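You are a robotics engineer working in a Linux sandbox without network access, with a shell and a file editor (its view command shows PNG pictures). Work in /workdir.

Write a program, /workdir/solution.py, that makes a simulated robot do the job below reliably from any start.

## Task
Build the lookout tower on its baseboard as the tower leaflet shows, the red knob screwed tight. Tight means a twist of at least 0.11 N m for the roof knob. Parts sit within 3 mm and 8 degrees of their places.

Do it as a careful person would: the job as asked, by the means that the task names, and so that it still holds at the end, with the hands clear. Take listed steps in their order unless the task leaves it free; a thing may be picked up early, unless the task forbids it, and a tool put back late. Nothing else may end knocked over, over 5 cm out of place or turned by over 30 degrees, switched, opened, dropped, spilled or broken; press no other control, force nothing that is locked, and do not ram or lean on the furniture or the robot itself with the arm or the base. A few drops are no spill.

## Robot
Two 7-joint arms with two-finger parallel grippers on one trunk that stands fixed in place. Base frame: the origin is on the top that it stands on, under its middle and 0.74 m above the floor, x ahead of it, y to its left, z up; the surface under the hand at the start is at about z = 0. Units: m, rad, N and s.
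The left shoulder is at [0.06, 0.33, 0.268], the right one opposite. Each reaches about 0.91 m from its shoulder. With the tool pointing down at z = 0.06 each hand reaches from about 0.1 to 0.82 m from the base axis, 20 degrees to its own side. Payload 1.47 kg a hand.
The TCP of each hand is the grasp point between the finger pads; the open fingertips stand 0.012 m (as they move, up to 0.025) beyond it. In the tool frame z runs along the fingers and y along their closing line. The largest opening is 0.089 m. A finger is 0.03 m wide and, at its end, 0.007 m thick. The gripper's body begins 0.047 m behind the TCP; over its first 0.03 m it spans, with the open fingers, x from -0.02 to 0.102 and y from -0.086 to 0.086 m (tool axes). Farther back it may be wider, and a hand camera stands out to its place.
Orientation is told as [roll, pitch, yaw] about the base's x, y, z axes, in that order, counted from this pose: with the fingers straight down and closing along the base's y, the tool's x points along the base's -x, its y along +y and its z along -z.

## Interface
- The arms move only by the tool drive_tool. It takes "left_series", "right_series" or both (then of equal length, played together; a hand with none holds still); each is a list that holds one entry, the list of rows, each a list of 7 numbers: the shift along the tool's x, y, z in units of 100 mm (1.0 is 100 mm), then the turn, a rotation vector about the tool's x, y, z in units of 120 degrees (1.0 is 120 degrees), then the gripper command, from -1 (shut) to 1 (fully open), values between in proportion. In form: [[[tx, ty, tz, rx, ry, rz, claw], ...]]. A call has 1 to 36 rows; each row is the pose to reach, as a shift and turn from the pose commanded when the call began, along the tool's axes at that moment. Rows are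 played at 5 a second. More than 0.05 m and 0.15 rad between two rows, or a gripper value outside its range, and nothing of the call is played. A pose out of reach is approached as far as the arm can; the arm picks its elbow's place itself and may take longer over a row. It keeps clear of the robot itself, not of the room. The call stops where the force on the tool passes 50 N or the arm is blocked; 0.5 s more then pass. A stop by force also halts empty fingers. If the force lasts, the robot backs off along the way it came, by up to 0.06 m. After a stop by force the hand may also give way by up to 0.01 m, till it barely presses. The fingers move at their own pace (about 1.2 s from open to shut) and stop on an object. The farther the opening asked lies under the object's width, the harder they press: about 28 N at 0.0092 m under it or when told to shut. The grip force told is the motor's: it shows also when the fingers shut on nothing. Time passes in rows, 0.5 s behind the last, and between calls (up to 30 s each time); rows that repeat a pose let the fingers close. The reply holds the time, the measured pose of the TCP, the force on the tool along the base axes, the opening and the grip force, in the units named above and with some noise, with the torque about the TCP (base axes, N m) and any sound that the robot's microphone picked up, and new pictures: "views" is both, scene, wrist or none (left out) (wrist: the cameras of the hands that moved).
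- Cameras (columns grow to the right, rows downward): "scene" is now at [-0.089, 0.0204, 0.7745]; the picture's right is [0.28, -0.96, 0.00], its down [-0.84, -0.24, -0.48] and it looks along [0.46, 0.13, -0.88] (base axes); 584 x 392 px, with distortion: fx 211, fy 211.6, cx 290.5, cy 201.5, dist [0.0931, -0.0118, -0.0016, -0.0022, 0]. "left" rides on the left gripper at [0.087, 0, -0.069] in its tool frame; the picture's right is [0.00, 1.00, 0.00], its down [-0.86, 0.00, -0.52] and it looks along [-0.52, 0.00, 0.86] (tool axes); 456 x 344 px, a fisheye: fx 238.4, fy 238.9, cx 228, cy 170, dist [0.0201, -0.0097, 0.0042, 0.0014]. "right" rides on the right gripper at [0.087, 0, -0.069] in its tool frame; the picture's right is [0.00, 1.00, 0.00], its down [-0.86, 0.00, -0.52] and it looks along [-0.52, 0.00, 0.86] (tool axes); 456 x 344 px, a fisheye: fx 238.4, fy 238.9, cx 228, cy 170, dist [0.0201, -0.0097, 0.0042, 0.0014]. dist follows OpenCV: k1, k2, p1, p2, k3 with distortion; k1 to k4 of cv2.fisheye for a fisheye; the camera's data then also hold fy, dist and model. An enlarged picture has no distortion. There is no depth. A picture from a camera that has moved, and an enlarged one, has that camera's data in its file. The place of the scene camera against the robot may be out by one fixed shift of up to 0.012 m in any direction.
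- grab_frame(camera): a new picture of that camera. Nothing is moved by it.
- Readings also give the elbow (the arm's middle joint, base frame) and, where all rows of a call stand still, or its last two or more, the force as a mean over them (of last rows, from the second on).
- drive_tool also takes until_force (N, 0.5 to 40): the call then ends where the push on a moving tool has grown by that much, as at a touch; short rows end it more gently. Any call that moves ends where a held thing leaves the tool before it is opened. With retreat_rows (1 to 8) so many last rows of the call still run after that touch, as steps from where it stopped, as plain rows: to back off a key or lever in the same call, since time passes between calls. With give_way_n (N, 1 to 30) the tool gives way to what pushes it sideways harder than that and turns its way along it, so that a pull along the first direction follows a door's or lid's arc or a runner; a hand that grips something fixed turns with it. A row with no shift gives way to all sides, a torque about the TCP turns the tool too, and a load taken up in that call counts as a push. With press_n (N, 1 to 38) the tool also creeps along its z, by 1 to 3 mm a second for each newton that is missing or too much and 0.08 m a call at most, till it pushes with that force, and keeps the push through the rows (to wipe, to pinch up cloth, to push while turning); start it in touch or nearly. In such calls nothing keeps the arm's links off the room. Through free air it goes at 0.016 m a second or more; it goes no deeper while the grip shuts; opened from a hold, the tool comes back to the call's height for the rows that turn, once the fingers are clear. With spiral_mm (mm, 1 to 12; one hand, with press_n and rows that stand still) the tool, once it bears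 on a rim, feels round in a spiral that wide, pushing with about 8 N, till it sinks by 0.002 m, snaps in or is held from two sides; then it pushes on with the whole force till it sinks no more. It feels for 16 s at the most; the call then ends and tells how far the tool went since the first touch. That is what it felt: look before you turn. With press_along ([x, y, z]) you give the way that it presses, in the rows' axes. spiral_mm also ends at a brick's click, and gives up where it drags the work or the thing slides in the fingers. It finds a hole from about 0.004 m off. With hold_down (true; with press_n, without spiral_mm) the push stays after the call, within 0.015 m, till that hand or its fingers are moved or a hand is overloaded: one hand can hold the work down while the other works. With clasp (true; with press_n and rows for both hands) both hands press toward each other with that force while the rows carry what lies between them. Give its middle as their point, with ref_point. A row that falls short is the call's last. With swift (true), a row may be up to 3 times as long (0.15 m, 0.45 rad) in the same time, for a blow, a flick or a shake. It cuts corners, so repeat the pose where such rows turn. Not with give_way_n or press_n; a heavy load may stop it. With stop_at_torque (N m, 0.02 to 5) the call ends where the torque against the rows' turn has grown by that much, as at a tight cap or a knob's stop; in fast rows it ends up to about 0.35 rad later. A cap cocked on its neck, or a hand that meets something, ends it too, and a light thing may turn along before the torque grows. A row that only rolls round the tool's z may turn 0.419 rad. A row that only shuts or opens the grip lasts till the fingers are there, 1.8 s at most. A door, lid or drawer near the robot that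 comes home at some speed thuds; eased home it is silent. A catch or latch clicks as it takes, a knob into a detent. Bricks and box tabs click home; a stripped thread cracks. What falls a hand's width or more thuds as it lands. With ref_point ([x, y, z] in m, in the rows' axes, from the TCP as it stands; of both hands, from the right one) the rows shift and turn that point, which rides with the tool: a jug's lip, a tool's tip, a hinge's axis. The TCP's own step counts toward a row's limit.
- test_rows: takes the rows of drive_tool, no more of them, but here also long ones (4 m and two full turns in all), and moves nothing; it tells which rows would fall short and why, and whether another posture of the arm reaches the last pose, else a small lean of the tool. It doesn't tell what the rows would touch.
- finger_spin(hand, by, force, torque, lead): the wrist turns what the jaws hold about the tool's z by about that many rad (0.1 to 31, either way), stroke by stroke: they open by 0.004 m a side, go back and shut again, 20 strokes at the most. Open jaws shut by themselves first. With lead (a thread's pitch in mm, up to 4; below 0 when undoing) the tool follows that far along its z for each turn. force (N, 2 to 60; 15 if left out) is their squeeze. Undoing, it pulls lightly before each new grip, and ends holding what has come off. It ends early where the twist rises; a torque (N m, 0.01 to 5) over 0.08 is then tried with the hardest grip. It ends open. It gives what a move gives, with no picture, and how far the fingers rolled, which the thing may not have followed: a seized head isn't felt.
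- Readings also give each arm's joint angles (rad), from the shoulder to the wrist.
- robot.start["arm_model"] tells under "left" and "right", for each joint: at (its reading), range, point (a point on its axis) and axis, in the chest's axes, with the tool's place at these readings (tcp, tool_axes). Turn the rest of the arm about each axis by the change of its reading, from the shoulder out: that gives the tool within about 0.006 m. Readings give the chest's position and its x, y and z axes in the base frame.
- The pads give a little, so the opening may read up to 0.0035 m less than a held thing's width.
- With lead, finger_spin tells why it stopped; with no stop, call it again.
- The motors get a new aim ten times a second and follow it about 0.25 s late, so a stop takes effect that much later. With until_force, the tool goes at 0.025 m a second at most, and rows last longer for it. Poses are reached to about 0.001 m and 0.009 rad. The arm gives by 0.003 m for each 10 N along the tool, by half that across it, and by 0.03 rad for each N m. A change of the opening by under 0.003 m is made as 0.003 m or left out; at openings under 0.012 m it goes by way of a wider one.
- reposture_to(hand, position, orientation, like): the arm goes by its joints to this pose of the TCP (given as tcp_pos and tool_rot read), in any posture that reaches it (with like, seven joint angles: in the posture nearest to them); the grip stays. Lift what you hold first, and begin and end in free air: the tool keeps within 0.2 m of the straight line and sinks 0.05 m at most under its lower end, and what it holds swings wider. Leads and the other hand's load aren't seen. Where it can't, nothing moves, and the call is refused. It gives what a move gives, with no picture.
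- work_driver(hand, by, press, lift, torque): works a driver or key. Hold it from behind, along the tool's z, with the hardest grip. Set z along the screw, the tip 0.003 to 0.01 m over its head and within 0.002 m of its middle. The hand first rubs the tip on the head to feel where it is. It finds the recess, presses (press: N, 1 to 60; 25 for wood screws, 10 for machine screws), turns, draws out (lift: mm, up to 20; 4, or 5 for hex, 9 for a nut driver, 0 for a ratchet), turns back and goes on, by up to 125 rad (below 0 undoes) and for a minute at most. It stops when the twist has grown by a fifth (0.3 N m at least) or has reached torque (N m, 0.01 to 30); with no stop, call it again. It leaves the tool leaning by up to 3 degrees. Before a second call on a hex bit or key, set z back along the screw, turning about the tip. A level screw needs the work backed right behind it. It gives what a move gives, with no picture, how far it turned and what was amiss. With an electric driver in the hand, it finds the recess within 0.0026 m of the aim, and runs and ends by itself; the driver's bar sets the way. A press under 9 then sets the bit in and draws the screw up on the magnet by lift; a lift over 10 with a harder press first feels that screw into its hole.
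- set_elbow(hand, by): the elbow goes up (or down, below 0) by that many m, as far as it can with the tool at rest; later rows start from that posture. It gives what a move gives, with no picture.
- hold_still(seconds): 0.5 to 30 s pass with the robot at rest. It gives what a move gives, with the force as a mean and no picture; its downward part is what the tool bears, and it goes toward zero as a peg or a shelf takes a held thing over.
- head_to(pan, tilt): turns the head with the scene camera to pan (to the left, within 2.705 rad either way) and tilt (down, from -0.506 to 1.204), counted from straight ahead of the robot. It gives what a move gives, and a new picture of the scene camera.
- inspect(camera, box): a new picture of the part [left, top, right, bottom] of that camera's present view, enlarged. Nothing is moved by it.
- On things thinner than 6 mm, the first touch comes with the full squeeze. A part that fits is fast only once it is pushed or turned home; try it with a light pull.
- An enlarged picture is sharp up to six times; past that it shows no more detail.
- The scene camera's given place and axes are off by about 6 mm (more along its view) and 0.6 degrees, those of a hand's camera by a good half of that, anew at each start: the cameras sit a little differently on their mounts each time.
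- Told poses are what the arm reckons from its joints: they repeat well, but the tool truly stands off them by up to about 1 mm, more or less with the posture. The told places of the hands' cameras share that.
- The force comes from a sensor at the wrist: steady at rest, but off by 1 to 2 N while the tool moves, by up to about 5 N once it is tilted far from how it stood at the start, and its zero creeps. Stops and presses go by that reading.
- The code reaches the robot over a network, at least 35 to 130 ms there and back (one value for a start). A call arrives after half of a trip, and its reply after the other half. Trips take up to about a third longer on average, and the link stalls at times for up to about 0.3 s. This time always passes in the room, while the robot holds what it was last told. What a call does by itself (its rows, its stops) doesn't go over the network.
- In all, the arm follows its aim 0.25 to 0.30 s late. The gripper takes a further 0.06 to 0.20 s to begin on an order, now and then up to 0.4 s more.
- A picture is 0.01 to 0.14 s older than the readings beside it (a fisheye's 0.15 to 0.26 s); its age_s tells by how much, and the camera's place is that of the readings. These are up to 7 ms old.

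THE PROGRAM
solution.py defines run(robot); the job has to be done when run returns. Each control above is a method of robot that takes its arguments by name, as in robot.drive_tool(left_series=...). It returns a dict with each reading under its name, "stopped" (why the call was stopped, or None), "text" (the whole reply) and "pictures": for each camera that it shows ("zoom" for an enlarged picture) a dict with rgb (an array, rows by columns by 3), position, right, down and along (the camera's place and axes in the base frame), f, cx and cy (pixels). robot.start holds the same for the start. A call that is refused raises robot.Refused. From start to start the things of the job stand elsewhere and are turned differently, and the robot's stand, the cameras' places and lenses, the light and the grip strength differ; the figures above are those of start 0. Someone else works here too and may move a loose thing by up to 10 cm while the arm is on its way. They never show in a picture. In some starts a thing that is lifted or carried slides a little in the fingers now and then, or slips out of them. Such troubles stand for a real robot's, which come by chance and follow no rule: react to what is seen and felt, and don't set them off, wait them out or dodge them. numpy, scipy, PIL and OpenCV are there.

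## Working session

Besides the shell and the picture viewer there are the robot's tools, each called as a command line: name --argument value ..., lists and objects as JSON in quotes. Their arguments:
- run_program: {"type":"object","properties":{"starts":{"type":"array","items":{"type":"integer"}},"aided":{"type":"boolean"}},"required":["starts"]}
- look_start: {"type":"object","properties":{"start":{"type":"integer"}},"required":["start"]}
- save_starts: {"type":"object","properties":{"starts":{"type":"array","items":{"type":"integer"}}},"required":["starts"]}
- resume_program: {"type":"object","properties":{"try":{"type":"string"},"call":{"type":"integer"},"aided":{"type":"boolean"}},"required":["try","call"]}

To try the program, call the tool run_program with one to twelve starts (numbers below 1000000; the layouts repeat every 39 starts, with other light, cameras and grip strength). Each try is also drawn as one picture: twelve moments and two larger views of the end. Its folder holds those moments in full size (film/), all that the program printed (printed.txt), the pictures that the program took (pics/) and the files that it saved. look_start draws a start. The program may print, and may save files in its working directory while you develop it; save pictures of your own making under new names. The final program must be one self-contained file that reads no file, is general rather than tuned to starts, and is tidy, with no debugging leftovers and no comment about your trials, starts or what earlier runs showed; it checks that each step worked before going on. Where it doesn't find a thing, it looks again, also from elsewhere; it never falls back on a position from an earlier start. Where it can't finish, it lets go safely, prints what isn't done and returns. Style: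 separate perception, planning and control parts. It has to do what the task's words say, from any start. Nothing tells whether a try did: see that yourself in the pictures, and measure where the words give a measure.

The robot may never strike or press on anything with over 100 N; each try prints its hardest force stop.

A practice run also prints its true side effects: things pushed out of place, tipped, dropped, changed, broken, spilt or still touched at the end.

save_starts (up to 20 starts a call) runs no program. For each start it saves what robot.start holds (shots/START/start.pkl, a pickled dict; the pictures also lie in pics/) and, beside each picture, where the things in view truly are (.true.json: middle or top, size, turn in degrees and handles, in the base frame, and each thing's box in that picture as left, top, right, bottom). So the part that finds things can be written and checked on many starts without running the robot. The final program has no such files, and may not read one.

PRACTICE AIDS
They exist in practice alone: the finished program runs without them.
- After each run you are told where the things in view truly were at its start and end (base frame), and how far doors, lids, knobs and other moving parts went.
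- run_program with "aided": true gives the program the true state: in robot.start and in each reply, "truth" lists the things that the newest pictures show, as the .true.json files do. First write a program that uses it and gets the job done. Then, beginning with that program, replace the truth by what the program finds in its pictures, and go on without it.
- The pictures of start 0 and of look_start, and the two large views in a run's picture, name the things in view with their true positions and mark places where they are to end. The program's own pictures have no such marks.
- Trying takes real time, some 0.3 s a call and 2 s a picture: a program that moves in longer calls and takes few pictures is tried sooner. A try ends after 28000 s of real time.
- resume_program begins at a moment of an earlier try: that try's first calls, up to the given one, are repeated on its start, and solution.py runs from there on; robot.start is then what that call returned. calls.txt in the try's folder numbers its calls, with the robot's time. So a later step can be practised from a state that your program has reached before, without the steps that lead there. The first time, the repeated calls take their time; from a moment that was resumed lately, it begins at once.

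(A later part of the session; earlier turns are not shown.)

```bash
cd /workdir && cat dev/p30_stock.py dev/p60_hand.py
```

```text
FLAT = spread((10, 10, 0.05), (0.03, 0.03, 10))
IN_HAND = spread((2, 1, 1.2), (0.4, 2, 0.4))
CLEAR = 0.55
TOLERANCE = 2.5 * MM


class Stocktaker:
    """Turns views into things in the world."""

    def __init__(self, world):
        self.world = world

    def spots(self, centre=None, reach=2.0, step=0.004):
        """Points on the table and the boards, all over or near one place."""
        world = self.world
        spots = table_points(np.arange(0.0, 0.66, step), np.arange(world.table_edge, world.wall, step)).reshape(-1, 3)
        if centre is not None:
            spots = spots[np.linalg.norm(spots[:, :2] - centre[:2], axis=1) < reach]
        spots[:, 2] = world.level_at(spots)
        return spots

    @staticmethod
    def calibrate(device, place, views):
        """Learns a camera's mount from views of the bare baseboard; tells how well they then agree, and its pose."""
        trials = []
        for offset in (0, -5, 5):
            device.mount = pose(EY * offset * MM)
            found = calibrate(device, BASEBOARD.shape, place, views)
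            trials.append((support(BASEBOARD.shape, found, views), found, device.mount))
            if trials[-1][0] > 0.8:
                break
        sureness, place, device.mount = max(trials, key=lambda trial: trial[0])
        return sureness, place

    def find_furniture(self, views):
        """The wall and the leaflets."""
        world = self.world
        world.wall, world.wall_doubt = find_wall(views, world.wall), 0.008
        for leaflet in world.leaflets:
            spots = self.spots(leaflet.place[:3, 3], 0.14, 0.01)
            sureness, place = search(LEAFLET, views, spots[np.abs(spots[:, 0] - 0.59) < 0.04])
            if sureness > FAIR and abs(yaw_of(place)) < 0.3:
                leaflet.place, leaflet.margin = centre_leaflet(views, place), 0.002

    def find_boards(self, views):
        """The two boards on which the parts are laid out, unless they are known and lie as before."""
        world = self.world
        for part, back in ((TRESTLE_BOARD, 0.28), (LOOKOUT_BOARD, 0.92)):
            known = [board.place for board in world.boards if board.part is part]
            if known and (len(facing(views, part.shape, known[0])) < 2 or support(part.shape, known[0], views, blur=1.5 * MM) > 0.45):
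                continue
            sureness, place = search(part, views, self.spots(np.array([0.3, world.wall - back]), 0.17, 0.007) * [1, 1, 0])
            note('board', part.name, round(sureness, 2), known and place is not None and place[:2, 3] - known[0][:2, 3])
            if sureness > FAIR:
                place = yawed([*place[:2, 3], 0], wrap(yaw_of(place) + np.pi / 2, np.pi) - np.pi / 2)
                world.boards = [board for board in world.boards if board.part is not part] + [Thing(part, place)]

    def find(self, part, views, spots):
        """Adds that part to the world if the views show one over the spots, away from the things already known."""
        world = self.world
        covers = [thing.cover for thing in world.parts if thing.part is not BASEBOARD]
        sureness, place = search(part, views, spots, covers, lambda middles: world.thing_gaps(middles, 0.0) > -0.008)
        if sureness > FAIR:
            world.parts.append(Thing(part, place))
            self.refine(world.parts[-1], views)

    def take_stock(self, views, spots):
        """Forgets the loose parts that are no longer where they were, and looks over the spots for all missing ones."""
        self.find_boards(views)
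        spots = np.column_stack([spots[:, :2], self.world.level_at(spots)])
        for thing in self.world.loose:
            near = facing(views, thing.part.shape, thing.place)
            if len(near) > 1 and np.linalg.norm(spots[:, :2] - thing.middle[:2], axis=1).min() < 0.01 and not self.refine(thing, near):
                self.world.parts.remove(thing)
        for part in self.world.missing:
            self.find(part, views, spots)

    def refine(self, thing, views):
        """Fits a loose part to these views, right on the level if it stands there; tells whether they bear it out."""
        shape, covers = thing.part.shape, self.world.covers(thing.middle, [thing])
        views = facing(views, shape, thing.place)
        if not in_sight(shape, thing.place, views, covers):
            return True
        place = fit(shape, thing.place, views, COARSE + FINE[2:], spread(4, 6), covers=covers)
        level = self.world.level_at(place[:3, 3])
        if tilt_of(place) < np.radians(0.6 + 0.04 / shape.radius) and abs(place[2, 3] - level) < 3 * MM:
            place = fit(shape, yawed([*place[:2, 3], level], yaw_of(place)), views, FINE, FLAT, covers=covers)
        if belief(thing.part, place, views, covers) < FAIR - 0.07:
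            return False
        thing.place = place
        return True

    def follow(self, thing, view):
        """Corrects a loose part's place by one close view; tells whether it is still about where it was."""
        shape, covers = thing.part.shape, self.world.covers(thing.middle, [thing])
        if not in_sight(shape, thing.place, [view], covers):
            return True
        place = fit(shape, thing.place, [view], COARSE, FLAT, covers=covers)
        note('follow', thing.part.name, (place[:3, 3] - thing.place[:3, 3]) / MM, round(support(shape, place, [view], covers), 2))
        if support(shape, place, [view], covers) < CLEAR or thing.part.mismatch(place, thing.place) > 5 * MM:
            return False
        thing.place = place
        return True

    def all_in_place(self, view, point, skip, covers=()):
        """Whether the view bears out the loose parts and the tower near the point. What it doesn't comes into doubt."""
        world, tower = self.world, self.world.tower

        def gone(shape, place, own):
            hiding = [*covers, *world.covers(apply(place, shape.middle), own + skip)]
            if EdgeSearch(view, shape, place, 0.0, hiding).share < 0.5:
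                return False
            note('around', own[0].part.name, round(support(shape, place, [view], hiding, 1.5 * MM), 2))
            return support(shape, place, [view], hiding, 1.5 * MM) < 0.4

        near = [thing for thing in world.loose if thing not in skip and np.linalg.norm(thing.middle - point) < 0.25]
        strays = [thing for thing in near if gone(thing.part.shape, thing.place, [thing])]
        for thing in strays:
            world.forget(thing)
        shifted_tower = np.linalg.norm(tower.place[:2, 3] - point[:2]) < 0.3 and gone(tower.shape, tower.place, tower.things)
        tower.in_doubt |= shifted_tower
        return not strays and not shifted_tower

    def follow_tower(self, views, covers=()):
        """Corrects the tower's place; tells whether it is still about where it was."""
        tower = self.world.tower
        shape, covers = tower.shape, [*covers, *self.world.covers(tower.place[:3, 3], tower.things)]
        if not in_sight(shape, tower.place, views, covers):
            return True
        place = fit(shape, tower.place, views, COARSE + FINE[2:], FLAT, covers=covers)
        note('tower', (place[:3, 3] - tower.place[:3, 3]) / MM, np.degrees(wrap(yaw_of(place) - yaw_of(tower.place))), round(support(shape, place, views, covers), 2))
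        if support(shape, place, views, covers) < CLEAR:
            return False
        tower.move_to(place)
        return True

    def find_tower(self, views):
        """Looks for the tower around its last place, and tells whether the views bear out a new one."""
        tower = self.world.tower
        last = tower.place
        whole = Part('tower', tower.shape, BASEBOARD.colour, 1)
        covers = self.world.covers(last[:3, 3], tower.things)
        _, place = search(whole, views, self.spots(apply(last, whole.shape.middle), 0.15) * [1, 1, 0], covers)
        if place is not None:
            tower.move_to(yawed([*place[:2, 3], 0], yaw_of(place)))
            if self.follow_tower(views):
                return True
            tower.move_to(last)
        return False

    def offset_from_seat(self, step, views):
        """How far the views show a built part off its seat: inf if it is gone, None if they cannot tell."""
        thing = self.world.tower.built[step]
        shape, covers = thing.part.shape, self.world.covers(thing.middle, [thing])
        if not in_sight(shape, thing.place, views, covers):
            return None
        place = fit(shape, thing.place, views, COARSE + FINE[2:], spread((1, 1, 3), (1, 1, 3)), covers=covers)
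        note('seat', step.label, (place[:3, 3] - thing.place[:3, 3]) / MM, round(np.degrees(tilt_of(place)), 1), round(support(shape, place, views, covers), 2))
        if support(shape, place, views, covers) < CLEAR - 0.1:
            return np.inf
        return float(np.linalg.norm(apply(place, shape.middle) - thing.middle))

    @staticmethod
    def follow_load(load, tool, view):
        """Corrects how a part lies in the fingers, where it can slide and swing only between the pads."""
        shape, pivot = load.thing.part.shape, load.grasp.centre
        if not in_sight(shape, tool @ load.in_tool, [view]):
            return

        def fitted(in_tool):
            place = fit(shape, tool @ in_tool, [view], COARSE + FINE[2:], IN_HAND, tool[:3, :3], pivot=pivot)
            return support(shape, place, [view]), inverse(tool) @ place

        sureness, in_tool = fitted(load.in_tool)
        if sureness < 0.75 or load.thing.part.mismatch(in_tool, load.in_tool) > 3 * MM:
            slides = [nudged(load.in_tool, np.array([x * MM, 0, z * MM, 0, np.radians(swing), 0]), apply(load.in_tool, pivot))
                      for x in (-8, -4, 0, 4, 8) for z in (-4, 0, 4, 8, 12) for swing in (-24, -16, -10, -5, 0, 5, 10, 16, 24)]
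            slides.sort(key=lambda slide: -support(shape, tool @ slide, [view], blur=1.5 * MM))
            best = max(map(fitted, slides[:6]), key=lambda entry: entry[0])
            if best[0] > sureness + 0.04:
                sureness, in_tool = best
        note('load', round(sureness, 2), (apply(in_tool, pivot) - apply(load.in_tool, pivot)) / MM, np.degrees(turn_vector(in_tool @ inverse(load.in_tool))))
        if sureness > CLEAR - 0.1:
            load.grasp = load.grasp.as_held(in_tool)


# ======================================================================================
# Control
# ======================================================================================

class Trouble(Exception):
    """Something did not go as planned."""


class Refusal(Trouble):
    """The robot would not make a move."""


class Rig:
    """The robot and its latest readings."""

    def __init__(self, robot):
        self.robot, self.readings = robot, dict(robot.start)

    def call(self, control, **arguments):
        try:
            reply = getattr(self.robot, control)(**arguments)
        except self.robot.Refused as refusal:
            raise Refusal(f'{control} was refused: {refusal}') from None
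        self.readings.update(reply)
        return reply


class Hand:
    """One arm with its gripper and its camera."""

    GIVE = 0.4 * MM

    def __init__(self, rig, world, side):
        self.rig, self.world, self.side = rig, world, side
        self.pilot, self.device = Pilot(world, side), Camera()
        self.lens = View(rig.readings['pictures'][side], self.device)
        self.lens_in_tool = inverse(self.tool) @ self.lens.told
        self.aim, self.opening = self.tool, MAX_OPENING
        self.other = self.load = self.visit = None
        self.at_rest = True

    def _reading(self, name):
        return np.array(self.rig.readings[f'{self.side}_{name}'], float)

    @property
    def tool(self):
        return pose(self._reading('tcp_pos'), Rotation.from_euler('xyz', self._reading('tool_rot')).as_matrix() @ TOOL_DOWN)

    @property
    def joints(self):
        return self._reading('joint angles')

    @property
    def width(self):
        return float(self._reading('width'))

    @property
    def load_covers(self):
        return [(self.load.thing.part.shape, self.tool @ self.load.in_tool, 1.5 * MM)] if self.load else []

    def grips(self, grasp):
        return -4.5 * MM < self.width - grasp.width < 3 * MM

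    def _move(self, control, aim, **arguments):
        """Makes a call that moves the arm and keeps track of the commanded pose; tells why it stopped, if it did."""
        stopped = self.rig.call(control, **arguments)['stopped']
        self.at_rest = False
        self.other.pilot.other_joints = self.joints
        miss = (np.inf, np.inf) if stopped or aim is None else apart(aim, self.tool)
        self.aim = aim if np.all(np.less(miss, (1.5 * MM, 0.02))) else self.tool
        if aim is not None and not stopped and np.any(np.greater(miss, (9 * MM, 0.08))):
            stopped = 'the tool fell short'
        if self.load and not self.grips(self.load.grasp):
            raise Trouble(f'the {self.load.thing.part.name} slipped out of the fingers')
        return stopped

    def _rows(self, poses):
        claw = float(np.clip(2 * self.opening / MAX_OPENING - 1, -1, 1))
        steps = [inverse(self.aim) @ target for target in poses]
        rows = [[*map(float, step[:3, 3] * 10), *map(float, turn_vector(step) / np.radians(120)), claw] for step in steps]
        return {f'{self.side}_series': [rows]}

    def through(self, stations, step=0.02, **options):
        """Takes the tool along straight lines from station to station; tells why it stopped, if it did."""
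        poses = []
        for start, end in zip([self.aim, *stations], stations):
            distance, angle = apart(start, end)
            count = int(max(distance / step, angle / 0.1)) + 1
            poses += [blend(start, end, k / count) for k in range(1, count + 1)]
        for batch in itertools.batched(poses, 30):
            stopped = self._move('drive_tool', batch[-1], **self._rows(batch), **options)
            if stopped:
                return stopped
        return None

    def glide(self, stations, push=7):
        """Goes through stations where nothing should be in the way."""
        if self.through(stations, until_force=push):
            raise Trouble('the hand met something')

    def feel(self, target, step=2 * MM, near=0.0):
        """Goes gently toward the target and tells whether it met something: twice in one place, or once near the target."""
        met = None
        while self.through([target], step, until_force=4.5):
            if apart(target, self.tool)[0] < near or (met is not None and apart(met, self.tool)[0] < 1.5 * MM):
                return True
            met = self.tool
        return False

    def press_down(self, force, spiral_mm=0):
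        """Pushes straight down from where the hand is, with spiral_mm feeling round for a way on; then eases off."""
        options = {'press_n': force, 'press_along': (self.aim[:3, :3].T @ -EZ).tolist()}
        self._move('drive_tool', None, **self._rows([self.aim] * 8), **options, **({'spiral_mm': spiral_mm} if spiral_mm else {}))
        push = self._reading('wrist_force')[2]
        if push > 3:
            self.through([shifted(self.aim, EZ * push * self.GIVE)])

    def spin(self, angle, lead, torque):
        """Turns what lies between the fingers, and tells whether the torque was reached. The fingers end open."""
        stopped = self._move('finger_spin', None, hand=self.side, by=angle, lead=lead, torque=torque)
        self.opening = self.width
        return 'torque' in (stopped or '')

    def set_opening(self, opening):
        self.opening = float(np.clip(opening, 0, MAX_OPENING))
        self.through([self.aim])

    def let_go(self, opening):
        self.load = None
        self.set_opening(opening)

    def enter(self, hold):
        """Goes to the top of a hold's way down."""
        self.other.park()
        self.travel(hold.high)
        self.visit = hold

    def withdraw(self):
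        """Leaves the hold that it visits by that hold's way up."""
        if self.visit:
            way, rise = self.visit.way, self.aim[2, 3] - self.visit.tool[2, 3]
            here = [np.interp(rise, way[:, 2], column) for column in way.T]
            self.glide([shifted(self.aim, shift - here) for shift in way if shift[2] > rise + 2 * MM], 15)
            self.visit = None

    def travel(self, goal):
        """Goes to a posture through free air."""
        self.withdraw()
        if np.abs(goal - self.joints).max() < 0.02:
            return
        way = self.pilot.route(self.joints, goal, self.width, self.load)
        if way is None:
            raise Trouble('no free way for the arm')
        for a, b in zip([self.joints, *way], way):
            for joints in self.pilot.hops(a, b):
                self._hop(joints)

    def _hop(self, joints):
        """Goes to a nearby posture. Where the robot refuses that, the tool goes part of the way in plain rows first."""
        arm = self.pilot.arm
        tool = arm.forward(joints)[0][0]
        orientation = Rotation.from_matrix(tool[:3, :3] @ TOOL_DOWN).as_euler('xyz')
        for share in (0.3, 0.5, 1.0):
            try:
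                stopped = self._move('reposture_to', tool, hand=self.side, position=tool[:3, 3].tolist(),
                                     orientation=orientation.tolist(), like=joints.tolist())
            except Refusal:
                self.glide(list(arm.forward(self.joints + np.linspace(0, share, 9)[1:, None] * (joints - self.joints))[0]), 12)
                continue
            if stopped or np.linalg.norm(np.diff(arm.balls([self.joints, joints])[0], axis=0), axis=2).max() > 0.08:
                raise Trouble(f'the arm did not get to its posture: {stopped}')
            return

    def park(self):
        self.travel(self.pilot.parking)

    def look(self, point, radius):
        """An enlarged picture of what lies within radius of the point."""
        if not self.at_rest:
            self.rig.call('hold_still', seconds=0.5)
            self.at_rest = True
        self.lens.told = self.tool @ self.lens_in_tool
        size = np.array(self.lens.rgb.shape[1::-1])
        half = np.clip(self.lens.focal[0] * np.arctan2(radius, np.linalg.norm(point - self.lens.eye)), 38, size[1] / 2)
        centre = np.clip(self.lens.project(point), half, size - half)
        box = [int(round(edge)) for edge in (*(centre - half), *(centre + half))]
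        picture = self.rig.call('inspect', camera=self.side, box=box)['pictures']['zoom']
        covers = [(gripper_shape(round(self.width / MM)), self.tool, 1.0 * MM)]
        covers += [(links_shape(hand.pilot.arm, hand.joints), np.eye(4), 0.0) for hand in (self, self.other)]
        return View(picture, self.device, covers)

    def look_around(self, point, radius, distance, slants, count, earlier=(), aim=None):
        """Pictures of one place from up to count sides, unlike each other and the earlier eye points."""
        self.withdraw()
        self.other.park()
        joints, sights, costs = self.pilot.viewpoints(point, distance, slants, self.width, aim)
        seen = [unit(point - eye) for eye in earlier]
        views = []
        while len(views) < count and np.isfinite(costs).any():
            novelty = np.arccos(np.clip(sights @ np.transpose(seen), -1, 1)).min(1) if seen else 0.0
            best = np.argmin(costs + 0.35 * self.pilot.arm.travel(self.joints, joints) - 4 * np.minimum(novelty, 0.9))
            costs[best] = np.inf
            if self.pilot.route(self.joints, joints[best], self.width, self.load):
                self.travel(joints[best])
                views.append(self.look(point, radius))
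                seen.append(sights[best])
        return views
```

```bash
cd /workdir && cat dev/devlog.py dev/load.py dev/t_seq.py; for s in 20 2 5; do echo == $s; grep -v '^    \.' runs/016_start$s/log.txt | grep -E 'TROUBLE|transfer|short|spin|review|hunt|put down|board ' | cut -c1-170; done
```

```text
# ---------------- dev only ----------------
import pickle, time, traceback
np.set_printoptions(precision=4, suppress=True, linewidth=200)
VIEWS = []
_look = Hand.look
def _logged_look(self, point, radius):
    v = _look(self, point, radius)
    v.tag = f'{len(VIEWS):03d}'; v.side = self.side
    rec = dict(pic=self.rig.readings['pictures']['zoom'], side=self.side, tool=self.tool, width=self.width, point=np.array(point), radius=radius,
               joints={h.side: h.joints for h in (self, self.other)}, mount=self.device.mount.copy(), tint=self.device.table_tint, t=self.rig.readings['t'], truth=self.rig.readings.get('truth'),
               load=None if self.load is None else (self.load.thing.part.name, self.load.in_tool.copy()),
               parts=[(t.part.name, t.place.copy()) for t in self.world.things])
    VIEWS.append(None)
    pickle.dump(rec, open(f'v{v.tag}.pkl', 'wb'))
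    return v
Hand.look = _logged_look
LOG = open('log.txt', 'w', buffering=1)
def _fmt(x):
    if isinstance(x, np.ndarray): return np.array2string(x, precision=3 if np.abs(x).max() < 1 and x.size == 3 and False else 2, separator=',').replace(' ', '')
    if isinstance(x, (float, np.floating)): return f'{x:.4g}'
    return str(x)
def note(*a):
    print(f'#{NCALL[0]}', *map(_fmt, a), file=LOG)
def describe(tr):
    f = lambda h: f"{np.degrees(angle_between(h.tool[:3,2],-EZ)):.0f}deg/{h.opening*1000:.0f}/{h.cost:.1f}"
    return f"{tr.thing.part.name} at {np.round(tr.thing.middle,3)} tilt {np.degrees(tilt_of(tr.thing.place)):.0f} {tr.side} {f(tr.pick)}>{f(tr.put)}{'' if tr.final else ' REST'+str(np.round(tr.put.place[:2,3],2))}"
_call = Rig.call
NCALL = [0]
def _logged_call(self, control, **a):
    NCALL[0] += 1
    try:
        r = _call(self, control, **a)
    except Trouble as e:
        print(f'  #{NCALL[0]} {control} REFUSED {e}', file=LOG); raise
    if control not in ('inspect', 'hold_still', 'grab_frame', 'test_rows'):
        side = a.get('hand') or ('left' if 'left_series' in a else 'right')
        opts = {k: v for k, v in a.items() if k not in ('hand', 'left_series', 'right_series', 'position', 'orientation', 'like')}
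        rows = len(a.get(side + '_series', [[]])[0])
        extra = [l for l in r['text'].split('\n') if l and not l.split(':')[0].startswith(('left_', 'right_', 'chest', 'head', 'left j', 'right j')) and not l.startswith('t:')]
        print(f"    .{NCALL[0]} t={r['t']} {control[:5]} {side[0]} n={rows} {opts or ''} p={r[side+'_tcp_pos']} r={r[side+'_tool_rot']} F={r[side+'_wrist_force']} T={r[side+'_ft_torque']} w={r[side+'_width']}", ' / '.join(extra)[:700], file=LOG)
    return r
Rig.call = _logged_call
_move = Hand._move
def _logged_move(self, control, aim, **a):
    try: return _move(self, control, aim, **a)
    finally:
        if aim is not None: print('        err', _fmt((self.tool[:3, 3] - aim[:3, 3]) / MM), _fmt(np.degrees(turn_vector(self.tool @ inverse(aim)))), file=LOG)
Hand._move = _logged_move
_run = run
def run(robot):
    pickle.dump(robot.start, open('start.pkl', 'wb'))
    t0 = time.process_time()
    try:
        _run(robot)
    except Exception:
        traceback.print_exc(file=LOG); print(traceback.format_exc()[-500:])
    print('calls', NCALL[0], 'pics', len(VIEWS), 'cpu', round(time.process_time() - t0))
import pickle,glob,sys,os,json,time
for _f in sorted(glob.glob('/workdir/dev/p[0-9]*.py')): exec(compile(open(_f).read(),_f,'exec'))
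def things(s):
    out={}
    for c in ('scene','left','right'):
        for t in json.load(open(f'/workdir/shots/{s%39}/pics/000_{c}.true.json'))['things']: out[(t['name'],tuple(t['centre']))]=t
    return list(out.values())
def sheet(ims,cols,out='/tmp/m.png'):
    h=max(i.shape[0] for i in ims); w=max(i.shape[1] for i in ims)
    W=np.zeros((h*-(-len(ims)//cols),w*cols,3),np.uint8)
    for k,i in enumerate(ims): W[h*(k//cols):h*(k//cols)+i.shape[0],w*(k%cols):w*(k%cols)+i.shape[1]]=i
    cv2.imwrite(out,W[:,:,::-1])
def draw(v,items,gamma=0.8,label=None,covers=()):
    im=np.ascontiguousarray((255*(v.rgb/255)**gamma).astype(np.uint8))
    for k,(S,T) in enumerate(items):
        P,_=S.edges_from(apply(inverse(T),v.eye)); W=apply(T,P); W=W[v.open_to(W,covers)]
        for u in v.project(W):
            if abs(u).max()<2000: cv2.circle(im,tuple(int(x*16) for x in u),11,[(0,255,255),(255,0,255),(255,255,0)][k%3],-1,cv2.LINE_AA,4)
    if label: cv2.putText(im,str(label),(3,12),0,0.45,(255,255,0))
    return im
class Run:
    """A saved survey run."""
        s.path=path; s.start=pickle.load(open(path+'/start.pkl','rb'))
        v=View(s.start['pictures']['scene'],Camera()); learn_table_tint(v); s.scene=v
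        s.world=World(s.start,guess_wall(v)); s.dev={h:Camera() for h in SIDES}
        s.recs=[pickle.load(open(f,'rb')) for f in sorted(glob.glob(path+'/v[0-9]*.pkl'))]
        s.views=[s.view(r) for r in s.recs]
    def view(s,r):
        covers=[(gripper_shape(round(r['width']/MM)),r['tool'],1.5*MM)]+[(links_shape(s.world.arms[h],r['joints'][h]),np.eye(4),0.0) for h in SIDES]
        v=View(r['pic'],s.dev[r['side']],covers); v.side=r['side']; return v
def runof(s,pat='*'):
    return sorted(glob.glob(f'/workdir/runs/{pat}_start{s}'))[-1]
NAMES={'tower baseboard':BASEBOARD,'tower leg':LEG,'brace frame':FRAME,'tower platform':PLATFORM,'lookout room':ROOM,'tower roof':ROOF,'roof knob':KNOB,'toy ladder':LADDER,'lookout board':LOOKOUT_BOARD,'trestle board':TRESTLE_BOARD}
def truth(R): return R.start['truth']
def tpose(t):
    p=NAMES[t['name']]; ax=turn(EZ*np.radians(t['yaw']))@turn(EX*np.radians(t['tilt'] if t['tilt']>30 else 0))
    if t['name']=='trestle board': return pose([*t['centre'][:2],0],ax)
    return pose(np.array(t['centre'])-ax@p.shape.middle,ax)
SURVEYS=sorted(glob.glob('/workdir/runs/00[89]_start*'),key=lambda p:int(p.split('start')[1]))
PARTS={p.name:p for p in (BASEBOARD,*KIT,LOOKOUT_BOARD,TRESTLE_BOARD,LEAFLET)}
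def replay(R,k):
    """View k with the mount, tint and world of its moment."""
    r=R.recs[k]; v=R.views[k]; v.device.mount=r['mount']
    if r.get('tint') is not None: v.device.table_tint=r['tint']
    elif v.device.table_tint is None: learn_table_tint([x for x in R.views if x.side==v.side][0])
    ts=[Thing(PARTS[n],P) for n,P in r['parts']]
    R.world.leaflets=[t for t in ts if t.part is LEAFLET]; R.world.boards=[t for t in ts if t.part in (LOOKOUT_BOARD,TRESTLE_BOARD)]
    R.world.parts=[t for t in ts if t.part in (BASEBOARD,*KIT)]
    return r,v
exec(open('/workdir/dev/load.py').read())
PARTS={p.name:p for p in (BASEBOARD,*KIT,LOOKOUT_BOARD,TRESTLE_BOARD)}
def world_of(path):
    R=Run(path); w=R.world; d=pickle.load(open(path+'/world.pkl','rb'))
    w.wall,w.wall_doubt=d['wall'],0.008
    for l,(P,m) in zip(w.leaflets,d['leaflets']): l.place,l.margin=P,m
    w.boards=[Thing(PARTS[n],P) for n,P in d['boards']]; w.parts=[Thing(PARTS[n],P) for n,P in d['parts']]
    return w
def desc(tr):
    g=tr.pick.grasp; f=lambda h:f"{np.degrees(angle_between(h.tool[:3,2],-EZ)):.0f}°/{h.opening*1000:.0f}/{h.cost:.1f}"
    return f"{tr.thing.part.name[:5]} {tr.side[0]} {f(tr.pick)}>{f(tr.put)}{'' if tr.final else ' REST'+str(np.round(tr.put.place[:2,3],2))}"
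def simulate(w,label,verbose=True):
    P={h:Pilot(w,h) for h in SIDES}; park={h:P[h].parking(0.089) for h in SIDES}
    for h in SIDES: P[h].other_joints=park[P[h].other_side]
    pl=Planner(w,P); B=w.parts[0].place; built=[w.parts[0]]; out=[]; t0=time.time(); q=dict(park)
    seats=[(LEG,(a*36,15+b*36,20)) for a,b in QUADRANTS]+[(FRAME,(0,15,70)),(PLATFORM,(0,15,125)),(ROOM,(0,15,137)),(ROOF,(0,15,181)),(KNOB,(0,15,217)),(LADDER,(0,-52.9,20))]
    for part,p in seats:
        seat=B@pose(np.array(p)*MM)
        for k in range(5):
            loose=[t for t in w.parts if t not in built]; t1=time.time()
            tr=pl.plan([t for t in loose if t.part is part],seat,loose)
            if tr is None: out.append(f'{part.name} NOPLAN'); break
            d=desc(tr)+(f' {time.time()-t1:.0f}s' if time.time()-t1>3 else ''); p_=P[tr.side]
            if p_.route(q[tr.side],tr.pick.high,0.089) is None: d+=' NOROUTE1'
            if p_.route(tr.pick.high,tr.put.high,tr.pick.grasp.width,Load(tr.thing,tr.pick.grasp)) is None: d+=' NOROUTE2'
            q[tr.side]=tr.put.high
            if verbose or tr.cost>1.5 or not tr.final or 'NO' in d: out.append(d)
            tr.thing.place=tr.put.place
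            if tr.final: built.append(tr.thing); break
    print(label,f'{time.time()-t0:.0f}s',' | '.join(out),flush=True)
if __name__=='__main__':
    for path in SURVEYS:
        if len(sys.argv)>1 and path.split('start')[1] not in sys.argv[1:]: continue
        simulate(world_of(path),path.split('start')[1],len(sys.argv)==2)
== 20
#56 board trestle board 0.95 []
#56 board lookout board 0.71 []
#56 transfer leg 1 leg at [0.219 0.512 0.066] tilt 0 left 15deg/42/0.1>15deg/42/0.1
#73 around baseboard 0.89
#83 short leg 1 0.3 [0.02,-0.28]
#87 transfer leg 2 leg at [0.228 0.45  0.066] tilt 0 left 15deg/42/0.3>15deg/42/0.1
#104 around baseboard 0.9
#114 short leg 2 0.2 [0.19,-0.5]
#118 transfer leg 3 leg at [0.247 0.328 0.066] tilt 0 left 30deg/32/0.9>30deg/42/0.2
#144 short leg 3 5.5 [-0.26,-0.09]
#148 short leg 3 5.4 [0.14,-0.59]
#152 short leg 3 3.6 [1.84,2.31]
#172 review [0.24,0.1,0.02] []
#172 transfer leg 3 leg at [0.248 0.09  0.079] tilt 0 left 0deg/42/0.1>0deg/42/0.2
#176 around baseboard 0.92
#188 around baseboard 0.93
#197 short leg 3 0.2 [0.59,-0.49]
#201 transfer leg 4 leg at [0.238 0.389 0.066] tilt 0 left 45deg/32/0.5>45deg/42/0.1 REST[0.36 0.25]
#223 put down [-0.11,0.21,0.96]
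#225 transfer leg 4 leg at [0.36  0.247 0.058] tilt 0 left 0deg/42/0.0>0deg/42/0.1
#241 around baseboard 0.89
#250 short leg 4 0.2 [0.35,-0.33]
#254 transfer brace frame brace frame at [0.364 0.49  0.021] tilt 0 left 0deg/52/0.0>0deg/52/0.0
#270 around baseboard 0.89
#279 TROUBLE brace frame the brace frame slipped out of the fingers
#299 review [0.25,0.05,0.02] ['brace frame']
#299 hunt ['brace frame']
#320 transfer brace frame brace frame at [0.248 0.051 0.068] tilt 24 left 24deg/52/0.5>0deg/52/0.0
#324 around baseboard 0.62
#327 TROUBLE brace frame the brace frame is not where it was
#338 review [0.25,0.05,0.02] []
#338 transfer brace frame brace frame at [0.248 0.049 0.07 ] tilt 19 left 19deg/52/0.1>0deg/52/0.0
#342 around baseboard 0.65
#345 TROUBLE brace frame the brace frame is not where it was
#356 review [0.25,0.05,0.02] []
#356 transfer brace frame brace frame at [0.246 0.048 0.075] tilt 0 left 0deg/52/0.0>0deg/52/0.0
#360 around baseboard 0.67
#372 around baseboard 0.91
#381 short brace frame -0 [0.48,0.42]
#385 transfer platform platform at [ 0.198 -0.185  0.061] tilt 0 right 15deg/40/0.4>15deg/40/0.1
#403 around baseboard 0.82
#412 short platform 0 [-0.09,0.76]
#416 transfer lookout room lookout room at [ 0.436 -0.337  0.031] tilt 0 right 0deg/84/0.0>0deg/84/0.3
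#432 around baseboard 0.9
#442 short lookout room 0.1 [0.04,0.09]
#446 transfer roof roof at [ 0.441 -0.141  0.027] tilt 0 right 0deg/56/0.0>0deg/56/0.0
#450 around baseboard 0.86
#463 around baseboard 0.9
#471 short roof 0.1 [0.28,0.31]
#484 transfer knob knob at [ 0.345 -0.329  0.022] tilt 82 right 42deg/54/0.3>40deg/54/0.3 REST[ 0.34 -0.33]
#505 put down [0.33,-0.01,0.08]
#507 transfer knob knob at [ 0.34  -0.333  0.026] tilt 0 right 0deg/54/0.4>0deg/54/0.0
#524 around baseboard 0.84
#533 short knob -1.1 [-0.8,0.58]
#534 spin False [248.9,47.2,264.1]
#536 spin False [248.1,47.2,256.2]
#538 spin True [248.5,46.5,258.1]
#542 transfer ladder ladder at [0.28  0.376 0.077] tilt 0 left 15deg/68/0.0>15deg/68/0.0
#555 TROUBLE ladder the ladder slipped out of the fingers
#575 review [0.28,0.38,0.02] []
#575 transfer ladder ladder at [0.278 0.375 0.077] tilt 0 left 30deg/68/0.8>30deg/68/0.1
#591 around baseboard 0.83
#601 short ladder -1.2 [0.47,0.08]
== 2
#56 board trestle board 0.95 []
#56 board lookout board 0.84 []
#56 transfer leg 1 leg at [0.231 0.197 0.067] tilt 0 left 15deg/42/0.3>15deg/42/0.1
#72 around baseboard 0.89
#82 short leg 1 -0.5 [-0.,-0.38]
#86 transfer leg 2 leg at [0.221 0.258 0.066] tilt 0 left 15deg/42/0.7>15deg/42/0.1
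#102 around baseboard 0.91
#111 short leg 2 -0.5 [-0.01,-0.14]
#115 transfer leg 3 leg at [0.203 0.381 0.067] tilt 0 left 30deg/42/0.3>30deg/42/0.2
#131 around baseboard 0.91
#141 short leg 3 0.1 [0.25,0.]
#145 transfer leg 4 leg at [0.212 0.32  0.067] tilt 0 left 30deg/42/0.3>30deg/42/0.2
#166 TROUBLE leg 4 the hand met something
#186 review [0.23,0.02,0.02] []
#197 put down [0.08,-0.06,0.6]
#199 transfer leg 4 leg at [0.24  0.299 0.066] tilt 0 left 15deg/42/0.6>15deg/42/0.1
#215 around baseboard 0.89
#225 short leg 4 17.6 [0.17,-0.]
#229 short leg 4 17.4 [0.17,-0.1]
#232 short leg 4 6.6 [1.67,2.3]
#236 short leg 4 2.7 [0.97,1.5]
#240 short leg 4 2.3 [0.97,1.7]
#243 short leg 4 0.8 [-0.23,4.6]
#247 transfer brace frame brace frame at [0.348 0.359 0.022] tilt 1 left 1deg/52/0.1>0deg/52/0.0
#263 around baseboard 0.88
#272 short brace frame -0 [0.37,-0.43]
#276 transfer platform platform at [ 0.254 -0.322  0.061] tilt 0 right 15deg/40/0.4>15deg/40/0.1
#293 around baseboard 0.78
#302 short platform 0 [0.71,0.39]
#306 transfer lookout room lookout room at [ 0.222 -0.486  0.031] tilt 0 right 30deg/84/1.0>30deg/84/0.1
#333 short lookout room 77.1 [0.66,0.44]
#335 short lookout room -1.3 [0.26,0.34]
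#339 transfer roof roof at [ 0.43  -0.347  0.027] tilt 0 right 0deg/56/0.0>0deg/56/0.0
#356 around baseboard 0.89
#364 short roof 0.3 [0.41,-0.01]
#377 transfer knob knob at [ 0.192 -0.416  0.022] tilt 82 right 38deg/54/0.7>39deg/54/0.4 REST[ 0.27 -0.47]
#398 put down [0.3,0.33,0.12]
#409 transfer knob knob at [ 0.26  -0.46   0.022] tilt 82 right 15deg/54/1.2>80deg/54/2.0 REST[ 0.38 -0.38]
#430 TROUBLE knob the hand met something
#442 review [0.38,-0.38,0.02] []
#454 put down [-0.3,0.13,-0.49]
#465 transfer knob knob at [ 0.338 -0.461  0.022] tilt 81 right 31deg/54/0.4>50deg/54/0.6 REST[ 0.34 -0.46]
#487 put down [-0.35,-0.06,1.85]
#489 transfer knob knob at [ 0.34  -0.461  0.026] tilt 0 right 0deg/54/0.2>0deg/54/0.0
#494 TROUBLE knob the knob is not where it was
#504 review [0.34,-0.46,0.02] []
#504 transfer knob knob at [ 0.338 -0.465  0.026] tilt 0 right 0deg/54/0.2>0deg/54/0.0
#520 around baseboard 0.85
#529 short knob -0.5 [0.65,0.35]
#530 spin False [255.9,-17.6,258.8]
#532 spin False [256.6,-17.9,250.9]
#534 spin True [257.1,-17.5,253.9]
#538 transfer ladder ladder at [0.409 0.242 0.077] tilt 0 left 15deg/68/0.0>15deg/68/0.1
#557 around baseboard 0.88
#566 short ladder -0.8 [0.23,-0.03]
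== 5
#56 board trestle board 0.92 []
#56 board lookout board 0.85 []
#56 transfer leg 1 leg at [0.238 0.199 0.066] tilt 0 left 15deg/42/0.2>15deg/42/0.1
#72 around baseboard 0.88
#82 short leg 1 -0.2 [0.32,0.04]
#86 transfer leg 2 leg at [0.229 0.26  0.066] tilt 0 left 15deg/42/0.6>15deg/42/0.1
#102 around baseboard 0.9
#111 short leg 2 -0.1 [-0.13,-0.37]
#115 transfer leg 3 leg at [0.221 0.322 0.066] tilt 0 left 30deg/42/0.2>30deg/42/0.2
#131 around baseboard 0.92
#140 short leg 3 0.2 [0.52,-0.46]
#144 transfer leg 4 leg at [0.212 0.383 0.066] tilt 0 left 30deg/42/0.3>30deg/42/0.2
#161 around baseboard 0.94
#170 short leg 4 0.4 [0.16,-0.22]
#174 transfer brace frame brace frame at [0.357 0.359 0.021] tilt 1 left 1deg/52/0.1>0deg/52/0.0
#190 around baseboard 0.88
#199 short brace frame 0.3 [0.13,-0.68]
#203 transfer platform platform at [ 0.232 -0.261  0.061] tilt 0 right 15deg/40/0.8>15deg/40/0.1
#221 around baseboard 0.73
#230 short platform 0.5 [0.42,1.04]
#234 transfer lookout room lookout room at [ 0.207 -0.436  0.031] tilt 0 right 30deg/84/0.7>30deg/84/0.1
#262 short lookout room 79.3 [0.42,0.88]
#266 short lookout room 79.1 [0.42,0.28]
#268 short lookout room 0.1 [0.42,1.28]
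#272 transfer roof roof at [ 0.4   -0.316  0.027] tilt 0 right 0deg/56/0.0>0deg/56/0.0
#276 around baseboard 0.81
#289 around baseboard 0.82
#297 short roof 0.5 [0.26,0.42]
#310 transfer knob knob at [ 0.394 -0.23   0.022] tilt 82 right 42deg/54/1.3>40deg/54/0.2 REST[ 0.36 -0.28]
#327 around baseboard 0.84
#332 put down [0.16,-0.11,0.03]
#334 transfer knob knob at [ 0.36  -0.283  0.026] tilt 0 right 0deg/54/0.2>0deg/54/0.0
#351 around baseboard 0.82
#360 short knob -1 [0.37,0.23]
#361 spin False [266.,-93.9,259.]
#363 spin False [267.3,-92.8,252.8]
#365 spin True [267.6,-92.6,254.2]
#369 transfer ladder ladder at [0.418 0.279 0.077] tilt 0 left 15deg/68/0.0>15deg/68/0.0
#386 around baseboard 0.83
#395 short ladder -0.9 [0.19,-0.38]
```

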